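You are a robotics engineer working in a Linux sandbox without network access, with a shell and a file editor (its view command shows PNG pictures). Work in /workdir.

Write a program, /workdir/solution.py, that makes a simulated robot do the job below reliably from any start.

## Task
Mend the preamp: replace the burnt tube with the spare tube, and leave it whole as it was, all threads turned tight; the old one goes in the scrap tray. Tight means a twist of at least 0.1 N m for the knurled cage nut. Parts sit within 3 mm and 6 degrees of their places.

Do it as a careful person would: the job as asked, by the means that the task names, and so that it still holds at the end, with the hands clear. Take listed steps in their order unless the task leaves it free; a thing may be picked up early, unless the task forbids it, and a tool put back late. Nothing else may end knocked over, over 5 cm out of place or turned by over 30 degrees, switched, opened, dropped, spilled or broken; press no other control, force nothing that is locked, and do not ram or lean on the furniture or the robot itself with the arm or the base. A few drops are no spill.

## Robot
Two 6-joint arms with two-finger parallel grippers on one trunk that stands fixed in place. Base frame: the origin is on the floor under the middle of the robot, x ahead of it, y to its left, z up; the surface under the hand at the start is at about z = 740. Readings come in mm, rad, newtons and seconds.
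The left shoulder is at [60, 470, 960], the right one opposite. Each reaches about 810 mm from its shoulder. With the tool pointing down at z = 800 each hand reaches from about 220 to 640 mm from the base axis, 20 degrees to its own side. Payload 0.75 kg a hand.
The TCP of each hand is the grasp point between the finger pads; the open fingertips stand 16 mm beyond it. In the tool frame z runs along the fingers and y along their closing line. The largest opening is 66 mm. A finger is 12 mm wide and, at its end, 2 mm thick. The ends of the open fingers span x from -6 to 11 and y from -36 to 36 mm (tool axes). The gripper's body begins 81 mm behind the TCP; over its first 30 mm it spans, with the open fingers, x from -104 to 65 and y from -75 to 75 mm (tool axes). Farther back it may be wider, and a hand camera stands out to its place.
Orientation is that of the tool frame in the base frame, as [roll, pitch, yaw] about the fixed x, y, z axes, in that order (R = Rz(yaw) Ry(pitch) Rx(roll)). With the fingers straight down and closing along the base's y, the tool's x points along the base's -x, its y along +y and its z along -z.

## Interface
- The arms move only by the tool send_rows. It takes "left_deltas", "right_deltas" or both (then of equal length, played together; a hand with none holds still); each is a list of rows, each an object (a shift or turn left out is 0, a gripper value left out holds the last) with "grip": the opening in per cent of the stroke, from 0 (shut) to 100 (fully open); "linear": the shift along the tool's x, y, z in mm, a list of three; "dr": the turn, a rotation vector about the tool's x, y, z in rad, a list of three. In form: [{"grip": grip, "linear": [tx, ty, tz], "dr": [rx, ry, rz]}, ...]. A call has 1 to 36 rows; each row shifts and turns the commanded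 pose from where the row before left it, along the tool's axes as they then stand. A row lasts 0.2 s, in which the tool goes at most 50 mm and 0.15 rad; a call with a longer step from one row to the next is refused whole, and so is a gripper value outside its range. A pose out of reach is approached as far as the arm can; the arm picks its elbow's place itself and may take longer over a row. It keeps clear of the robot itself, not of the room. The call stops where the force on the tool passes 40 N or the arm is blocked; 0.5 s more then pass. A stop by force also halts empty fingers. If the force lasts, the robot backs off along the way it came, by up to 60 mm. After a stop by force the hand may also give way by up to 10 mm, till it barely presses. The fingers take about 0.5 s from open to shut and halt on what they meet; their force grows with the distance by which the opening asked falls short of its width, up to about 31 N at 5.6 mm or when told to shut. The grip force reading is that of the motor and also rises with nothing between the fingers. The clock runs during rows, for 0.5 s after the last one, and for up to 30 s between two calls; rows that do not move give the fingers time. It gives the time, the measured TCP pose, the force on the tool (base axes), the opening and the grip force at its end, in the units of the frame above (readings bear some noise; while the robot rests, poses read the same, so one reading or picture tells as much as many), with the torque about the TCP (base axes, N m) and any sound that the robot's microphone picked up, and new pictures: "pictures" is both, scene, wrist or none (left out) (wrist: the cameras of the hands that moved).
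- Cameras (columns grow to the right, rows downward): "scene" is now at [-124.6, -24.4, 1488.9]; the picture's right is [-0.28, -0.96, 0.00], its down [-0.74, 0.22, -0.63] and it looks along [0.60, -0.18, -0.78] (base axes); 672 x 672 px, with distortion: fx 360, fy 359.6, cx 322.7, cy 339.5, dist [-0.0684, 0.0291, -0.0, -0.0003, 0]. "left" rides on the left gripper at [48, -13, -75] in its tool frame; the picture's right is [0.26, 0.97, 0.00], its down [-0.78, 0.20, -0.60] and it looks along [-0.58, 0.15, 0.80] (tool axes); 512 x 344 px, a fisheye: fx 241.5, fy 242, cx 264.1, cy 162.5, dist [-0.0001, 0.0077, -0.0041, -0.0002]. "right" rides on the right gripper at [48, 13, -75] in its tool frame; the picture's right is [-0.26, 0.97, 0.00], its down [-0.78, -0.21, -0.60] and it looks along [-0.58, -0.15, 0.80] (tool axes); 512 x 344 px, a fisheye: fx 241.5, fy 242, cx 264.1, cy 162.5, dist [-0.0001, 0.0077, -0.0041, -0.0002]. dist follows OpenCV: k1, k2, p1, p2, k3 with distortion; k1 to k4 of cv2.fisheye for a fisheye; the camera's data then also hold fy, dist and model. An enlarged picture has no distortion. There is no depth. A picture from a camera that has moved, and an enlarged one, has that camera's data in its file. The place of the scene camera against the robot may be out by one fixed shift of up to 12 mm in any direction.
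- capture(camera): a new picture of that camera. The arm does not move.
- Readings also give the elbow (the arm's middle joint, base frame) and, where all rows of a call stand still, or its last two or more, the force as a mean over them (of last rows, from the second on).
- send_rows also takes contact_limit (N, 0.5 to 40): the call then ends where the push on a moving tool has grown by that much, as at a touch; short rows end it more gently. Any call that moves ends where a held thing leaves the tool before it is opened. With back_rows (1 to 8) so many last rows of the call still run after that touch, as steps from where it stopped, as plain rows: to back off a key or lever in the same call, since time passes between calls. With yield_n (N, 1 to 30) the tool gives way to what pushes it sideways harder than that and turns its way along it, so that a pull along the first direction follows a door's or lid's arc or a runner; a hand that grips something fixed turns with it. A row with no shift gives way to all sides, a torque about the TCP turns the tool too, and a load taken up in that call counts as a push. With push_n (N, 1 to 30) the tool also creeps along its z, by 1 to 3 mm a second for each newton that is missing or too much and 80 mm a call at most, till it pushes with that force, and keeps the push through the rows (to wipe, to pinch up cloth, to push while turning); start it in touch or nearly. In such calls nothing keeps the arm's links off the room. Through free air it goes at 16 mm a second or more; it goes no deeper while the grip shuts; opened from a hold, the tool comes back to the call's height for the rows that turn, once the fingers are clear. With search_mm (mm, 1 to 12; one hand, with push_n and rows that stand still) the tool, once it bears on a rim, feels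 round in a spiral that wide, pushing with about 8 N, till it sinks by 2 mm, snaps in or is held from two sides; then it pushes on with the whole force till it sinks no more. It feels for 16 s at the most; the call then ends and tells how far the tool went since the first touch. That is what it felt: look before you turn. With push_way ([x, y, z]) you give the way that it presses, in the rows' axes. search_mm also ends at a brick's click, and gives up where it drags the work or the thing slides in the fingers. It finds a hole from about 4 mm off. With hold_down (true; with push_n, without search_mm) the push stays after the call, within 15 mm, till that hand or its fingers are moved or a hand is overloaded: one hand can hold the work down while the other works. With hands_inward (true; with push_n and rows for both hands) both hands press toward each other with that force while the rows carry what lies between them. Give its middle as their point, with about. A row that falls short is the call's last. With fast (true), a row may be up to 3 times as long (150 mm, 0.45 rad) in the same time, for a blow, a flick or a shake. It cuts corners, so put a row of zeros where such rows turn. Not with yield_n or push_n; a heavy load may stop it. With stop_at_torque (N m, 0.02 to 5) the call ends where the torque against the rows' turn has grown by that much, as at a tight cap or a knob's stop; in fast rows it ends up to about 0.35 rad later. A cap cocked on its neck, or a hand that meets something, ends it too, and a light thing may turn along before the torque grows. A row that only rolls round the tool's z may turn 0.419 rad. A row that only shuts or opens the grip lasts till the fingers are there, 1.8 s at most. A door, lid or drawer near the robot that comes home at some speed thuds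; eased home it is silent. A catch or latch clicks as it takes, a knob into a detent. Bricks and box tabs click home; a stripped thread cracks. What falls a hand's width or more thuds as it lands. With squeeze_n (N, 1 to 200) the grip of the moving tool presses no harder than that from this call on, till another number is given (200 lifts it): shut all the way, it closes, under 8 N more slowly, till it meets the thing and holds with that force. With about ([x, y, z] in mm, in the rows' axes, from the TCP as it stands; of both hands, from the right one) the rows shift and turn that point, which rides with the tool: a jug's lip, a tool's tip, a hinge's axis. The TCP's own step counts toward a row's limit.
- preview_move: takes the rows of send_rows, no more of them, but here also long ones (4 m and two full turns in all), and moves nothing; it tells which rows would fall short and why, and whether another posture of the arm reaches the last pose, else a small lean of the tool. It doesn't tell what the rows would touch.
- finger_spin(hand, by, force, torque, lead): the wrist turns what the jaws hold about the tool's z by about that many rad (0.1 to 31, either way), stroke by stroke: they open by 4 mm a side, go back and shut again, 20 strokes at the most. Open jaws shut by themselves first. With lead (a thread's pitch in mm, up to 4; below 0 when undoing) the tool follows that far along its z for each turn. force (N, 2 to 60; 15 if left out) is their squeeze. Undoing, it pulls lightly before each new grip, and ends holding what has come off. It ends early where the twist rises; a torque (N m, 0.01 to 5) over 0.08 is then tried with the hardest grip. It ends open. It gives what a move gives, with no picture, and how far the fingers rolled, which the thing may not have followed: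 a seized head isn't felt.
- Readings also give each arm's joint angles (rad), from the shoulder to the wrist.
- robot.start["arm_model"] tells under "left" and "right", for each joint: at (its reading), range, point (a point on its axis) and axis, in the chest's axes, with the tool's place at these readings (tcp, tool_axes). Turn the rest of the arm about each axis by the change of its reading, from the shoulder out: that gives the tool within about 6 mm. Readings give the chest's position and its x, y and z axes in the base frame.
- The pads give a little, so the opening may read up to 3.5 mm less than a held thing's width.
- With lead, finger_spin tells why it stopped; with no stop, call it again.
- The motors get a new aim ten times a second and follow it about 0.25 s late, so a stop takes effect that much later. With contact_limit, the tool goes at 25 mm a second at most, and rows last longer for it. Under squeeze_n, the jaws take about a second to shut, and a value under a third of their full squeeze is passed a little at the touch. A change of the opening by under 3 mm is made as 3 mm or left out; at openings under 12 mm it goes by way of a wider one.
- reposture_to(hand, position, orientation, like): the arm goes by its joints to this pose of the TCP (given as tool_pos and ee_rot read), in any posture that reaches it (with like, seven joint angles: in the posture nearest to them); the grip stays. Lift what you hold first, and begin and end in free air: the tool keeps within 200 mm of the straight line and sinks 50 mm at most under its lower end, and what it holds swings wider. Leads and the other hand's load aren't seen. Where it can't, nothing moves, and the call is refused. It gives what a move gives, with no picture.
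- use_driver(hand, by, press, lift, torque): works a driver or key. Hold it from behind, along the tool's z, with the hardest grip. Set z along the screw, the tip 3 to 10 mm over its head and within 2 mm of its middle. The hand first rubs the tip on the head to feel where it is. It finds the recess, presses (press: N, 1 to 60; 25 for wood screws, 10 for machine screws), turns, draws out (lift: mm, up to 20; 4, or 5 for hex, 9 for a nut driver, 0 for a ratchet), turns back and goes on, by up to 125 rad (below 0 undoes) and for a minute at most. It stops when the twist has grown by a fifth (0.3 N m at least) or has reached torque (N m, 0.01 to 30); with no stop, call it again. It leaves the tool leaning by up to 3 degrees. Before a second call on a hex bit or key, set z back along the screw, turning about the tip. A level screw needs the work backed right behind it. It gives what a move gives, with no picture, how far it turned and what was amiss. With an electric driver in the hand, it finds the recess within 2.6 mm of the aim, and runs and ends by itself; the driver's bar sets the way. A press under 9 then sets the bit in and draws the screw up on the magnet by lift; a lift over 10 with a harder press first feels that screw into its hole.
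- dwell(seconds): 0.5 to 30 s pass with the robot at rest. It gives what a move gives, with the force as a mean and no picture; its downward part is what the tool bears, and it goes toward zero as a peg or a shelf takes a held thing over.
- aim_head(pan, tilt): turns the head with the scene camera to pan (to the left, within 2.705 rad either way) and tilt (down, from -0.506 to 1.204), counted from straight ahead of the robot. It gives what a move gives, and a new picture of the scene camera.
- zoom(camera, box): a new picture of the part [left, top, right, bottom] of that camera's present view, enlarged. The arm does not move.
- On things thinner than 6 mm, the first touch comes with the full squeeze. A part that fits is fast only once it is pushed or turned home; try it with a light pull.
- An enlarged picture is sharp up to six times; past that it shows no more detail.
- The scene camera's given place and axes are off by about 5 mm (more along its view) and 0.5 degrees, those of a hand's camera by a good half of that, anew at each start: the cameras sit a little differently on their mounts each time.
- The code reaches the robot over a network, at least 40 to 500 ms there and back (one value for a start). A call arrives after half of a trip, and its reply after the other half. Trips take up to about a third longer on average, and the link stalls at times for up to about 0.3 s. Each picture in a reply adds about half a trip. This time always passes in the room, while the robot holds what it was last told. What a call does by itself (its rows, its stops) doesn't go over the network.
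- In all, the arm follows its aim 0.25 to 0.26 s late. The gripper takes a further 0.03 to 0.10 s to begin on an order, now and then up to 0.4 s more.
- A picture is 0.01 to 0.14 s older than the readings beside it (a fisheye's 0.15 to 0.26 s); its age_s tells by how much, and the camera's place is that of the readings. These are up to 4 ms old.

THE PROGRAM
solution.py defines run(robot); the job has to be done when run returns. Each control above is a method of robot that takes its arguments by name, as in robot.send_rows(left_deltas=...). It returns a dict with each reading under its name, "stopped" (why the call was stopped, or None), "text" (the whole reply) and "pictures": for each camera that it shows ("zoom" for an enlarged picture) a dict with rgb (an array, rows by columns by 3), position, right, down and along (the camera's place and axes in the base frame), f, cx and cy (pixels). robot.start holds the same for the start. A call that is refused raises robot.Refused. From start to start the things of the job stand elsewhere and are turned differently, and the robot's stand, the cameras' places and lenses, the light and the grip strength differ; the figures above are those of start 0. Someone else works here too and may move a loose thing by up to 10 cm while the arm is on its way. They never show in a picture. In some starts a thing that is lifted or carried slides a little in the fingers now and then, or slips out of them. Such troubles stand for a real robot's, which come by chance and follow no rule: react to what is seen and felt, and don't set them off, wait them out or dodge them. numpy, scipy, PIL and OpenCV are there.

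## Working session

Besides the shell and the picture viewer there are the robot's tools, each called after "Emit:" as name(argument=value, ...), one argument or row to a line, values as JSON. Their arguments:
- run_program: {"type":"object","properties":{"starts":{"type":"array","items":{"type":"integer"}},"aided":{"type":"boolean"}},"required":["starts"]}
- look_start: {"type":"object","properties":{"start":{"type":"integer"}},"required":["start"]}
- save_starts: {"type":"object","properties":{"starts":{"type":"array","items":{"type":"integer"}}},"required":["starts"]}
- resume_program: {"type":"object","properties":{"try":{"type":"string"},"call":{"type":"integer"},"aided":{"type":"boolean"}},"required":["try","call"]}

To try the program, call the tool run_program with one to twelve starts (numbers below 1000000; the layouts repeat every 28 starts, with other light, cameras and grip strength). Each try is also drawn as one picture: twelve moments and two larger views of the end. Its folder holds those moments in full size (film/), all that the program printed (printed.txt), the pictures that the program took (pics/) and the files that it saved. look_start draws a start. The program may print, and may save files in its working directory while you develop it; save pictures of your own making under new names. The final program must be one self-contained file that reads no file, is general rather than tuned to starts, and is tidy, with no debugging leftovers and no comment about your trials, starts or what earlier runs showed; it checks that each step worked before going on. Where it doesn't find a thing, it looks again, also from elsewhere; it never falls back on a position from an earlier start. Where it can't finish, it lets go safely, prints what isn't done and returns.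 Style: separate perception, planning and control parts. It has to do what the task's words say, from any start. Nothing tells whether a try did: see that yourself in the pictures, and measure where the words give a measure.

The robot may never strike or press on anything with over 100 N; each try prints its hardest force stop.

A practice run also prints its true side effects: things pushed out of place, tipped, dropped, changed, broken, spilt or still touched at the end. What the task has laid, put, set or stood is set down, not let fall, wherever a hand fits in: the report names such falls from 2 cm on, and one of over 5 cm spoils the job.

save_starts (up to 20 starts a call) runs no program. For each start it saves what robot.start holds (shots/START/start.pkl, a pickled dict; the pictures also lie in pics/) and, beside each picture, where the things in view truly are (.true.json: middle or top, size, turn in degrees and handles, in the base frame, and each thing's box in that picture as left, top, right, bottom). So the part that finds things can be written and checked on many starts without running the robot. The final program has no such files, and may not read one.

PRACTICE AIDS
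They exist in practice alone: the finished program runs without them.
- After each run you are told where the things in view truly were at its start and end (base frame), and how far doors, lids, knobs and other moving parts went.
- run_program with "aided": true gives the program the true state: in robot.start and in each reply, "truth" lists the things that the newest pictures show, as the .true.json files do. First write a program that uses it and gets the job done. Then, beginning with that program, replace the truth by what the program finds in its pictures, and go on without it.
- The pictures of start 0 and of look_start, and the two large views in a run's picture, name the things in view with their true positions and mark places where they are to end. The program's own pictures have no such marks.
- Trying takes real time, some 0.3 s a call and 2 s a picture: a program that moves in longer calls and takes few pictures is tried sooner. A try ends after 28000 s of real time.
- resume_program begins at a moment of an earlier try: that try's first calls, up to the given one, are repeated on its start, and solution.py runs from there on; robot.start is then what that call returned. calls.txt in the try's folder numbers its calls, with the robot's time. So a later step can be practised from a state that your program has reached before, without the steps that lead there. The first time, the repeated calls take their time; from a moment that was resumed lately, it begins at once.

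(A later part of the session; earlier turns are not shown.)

```bash
cd /workdir && cmp solution.py runs/062_start547/solution.py && cmp solution.py runs/061_start524/solution.py && echo identical; grep -n "^import\|^from" solution.py; grep -n -i "open(\|pickle\|imwrite\|imread\|truth\|/workdir\|np\.load\|np\.save\|todo\|debug\|start [0-9]" solution.py; grep -n "print(" solution.py; grep -n "^# [A-Z]" solution.py; sed -n 1,16p solution.py
```

```text
identical
7:import itertools
9:import cv2
10:import numpy as np
11:from scipy.ndimage import map_coordinates
12:from scipy.spatial import ConvexHull
13:from scipy.spatial.transform import Rotation
2911:                print(f"Setback while trying to {name}: {setback}.")
2926:                print(f"The {hand.side} hand is not clear: {setback}.")
2934:    print("Not done: " + "; ".join(left) + "." if left else "The preamp is mended.")
21:# Geometry helpers (mm, rad; poses are 4x4 matrices)
126:# Perception: cameras, solid models and edge fitting
516:# Perception: models of the things
789:# Perception: finding things by their colours
962:# Perception: a part that has fallen and may lie in any way
1110:# Perception: what is known of the bench, and the looks that keep it true
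1384:# Planning: arm kinematics
1545:# Planning: clearance, grasps, places and routes
1863:# Control: one arm with its gripper and camera
2233:# Control: the moves that the job is made of
2801:# Control: the job, step by step
"""Mends the preamp: nuts, cage and clamp bar off, burnt tube into the scrap tray, spare in, all back and tight.

Perception fits solid models of the things to the edges in the pictures. Planning picks grasps, places and routes
that keep clear of all known things. Control moves the soft arms by what the cameras show, and picks each step from
where the parts are, so that it goes on after a setback.
"""
import itertools

import cv2
import numpy as np
from scipy.ndimage import map_coordinates
from scipy.spatial import ConvexHull
from scipy.spatial.transform import Rotation


class Setback(Exception):
```

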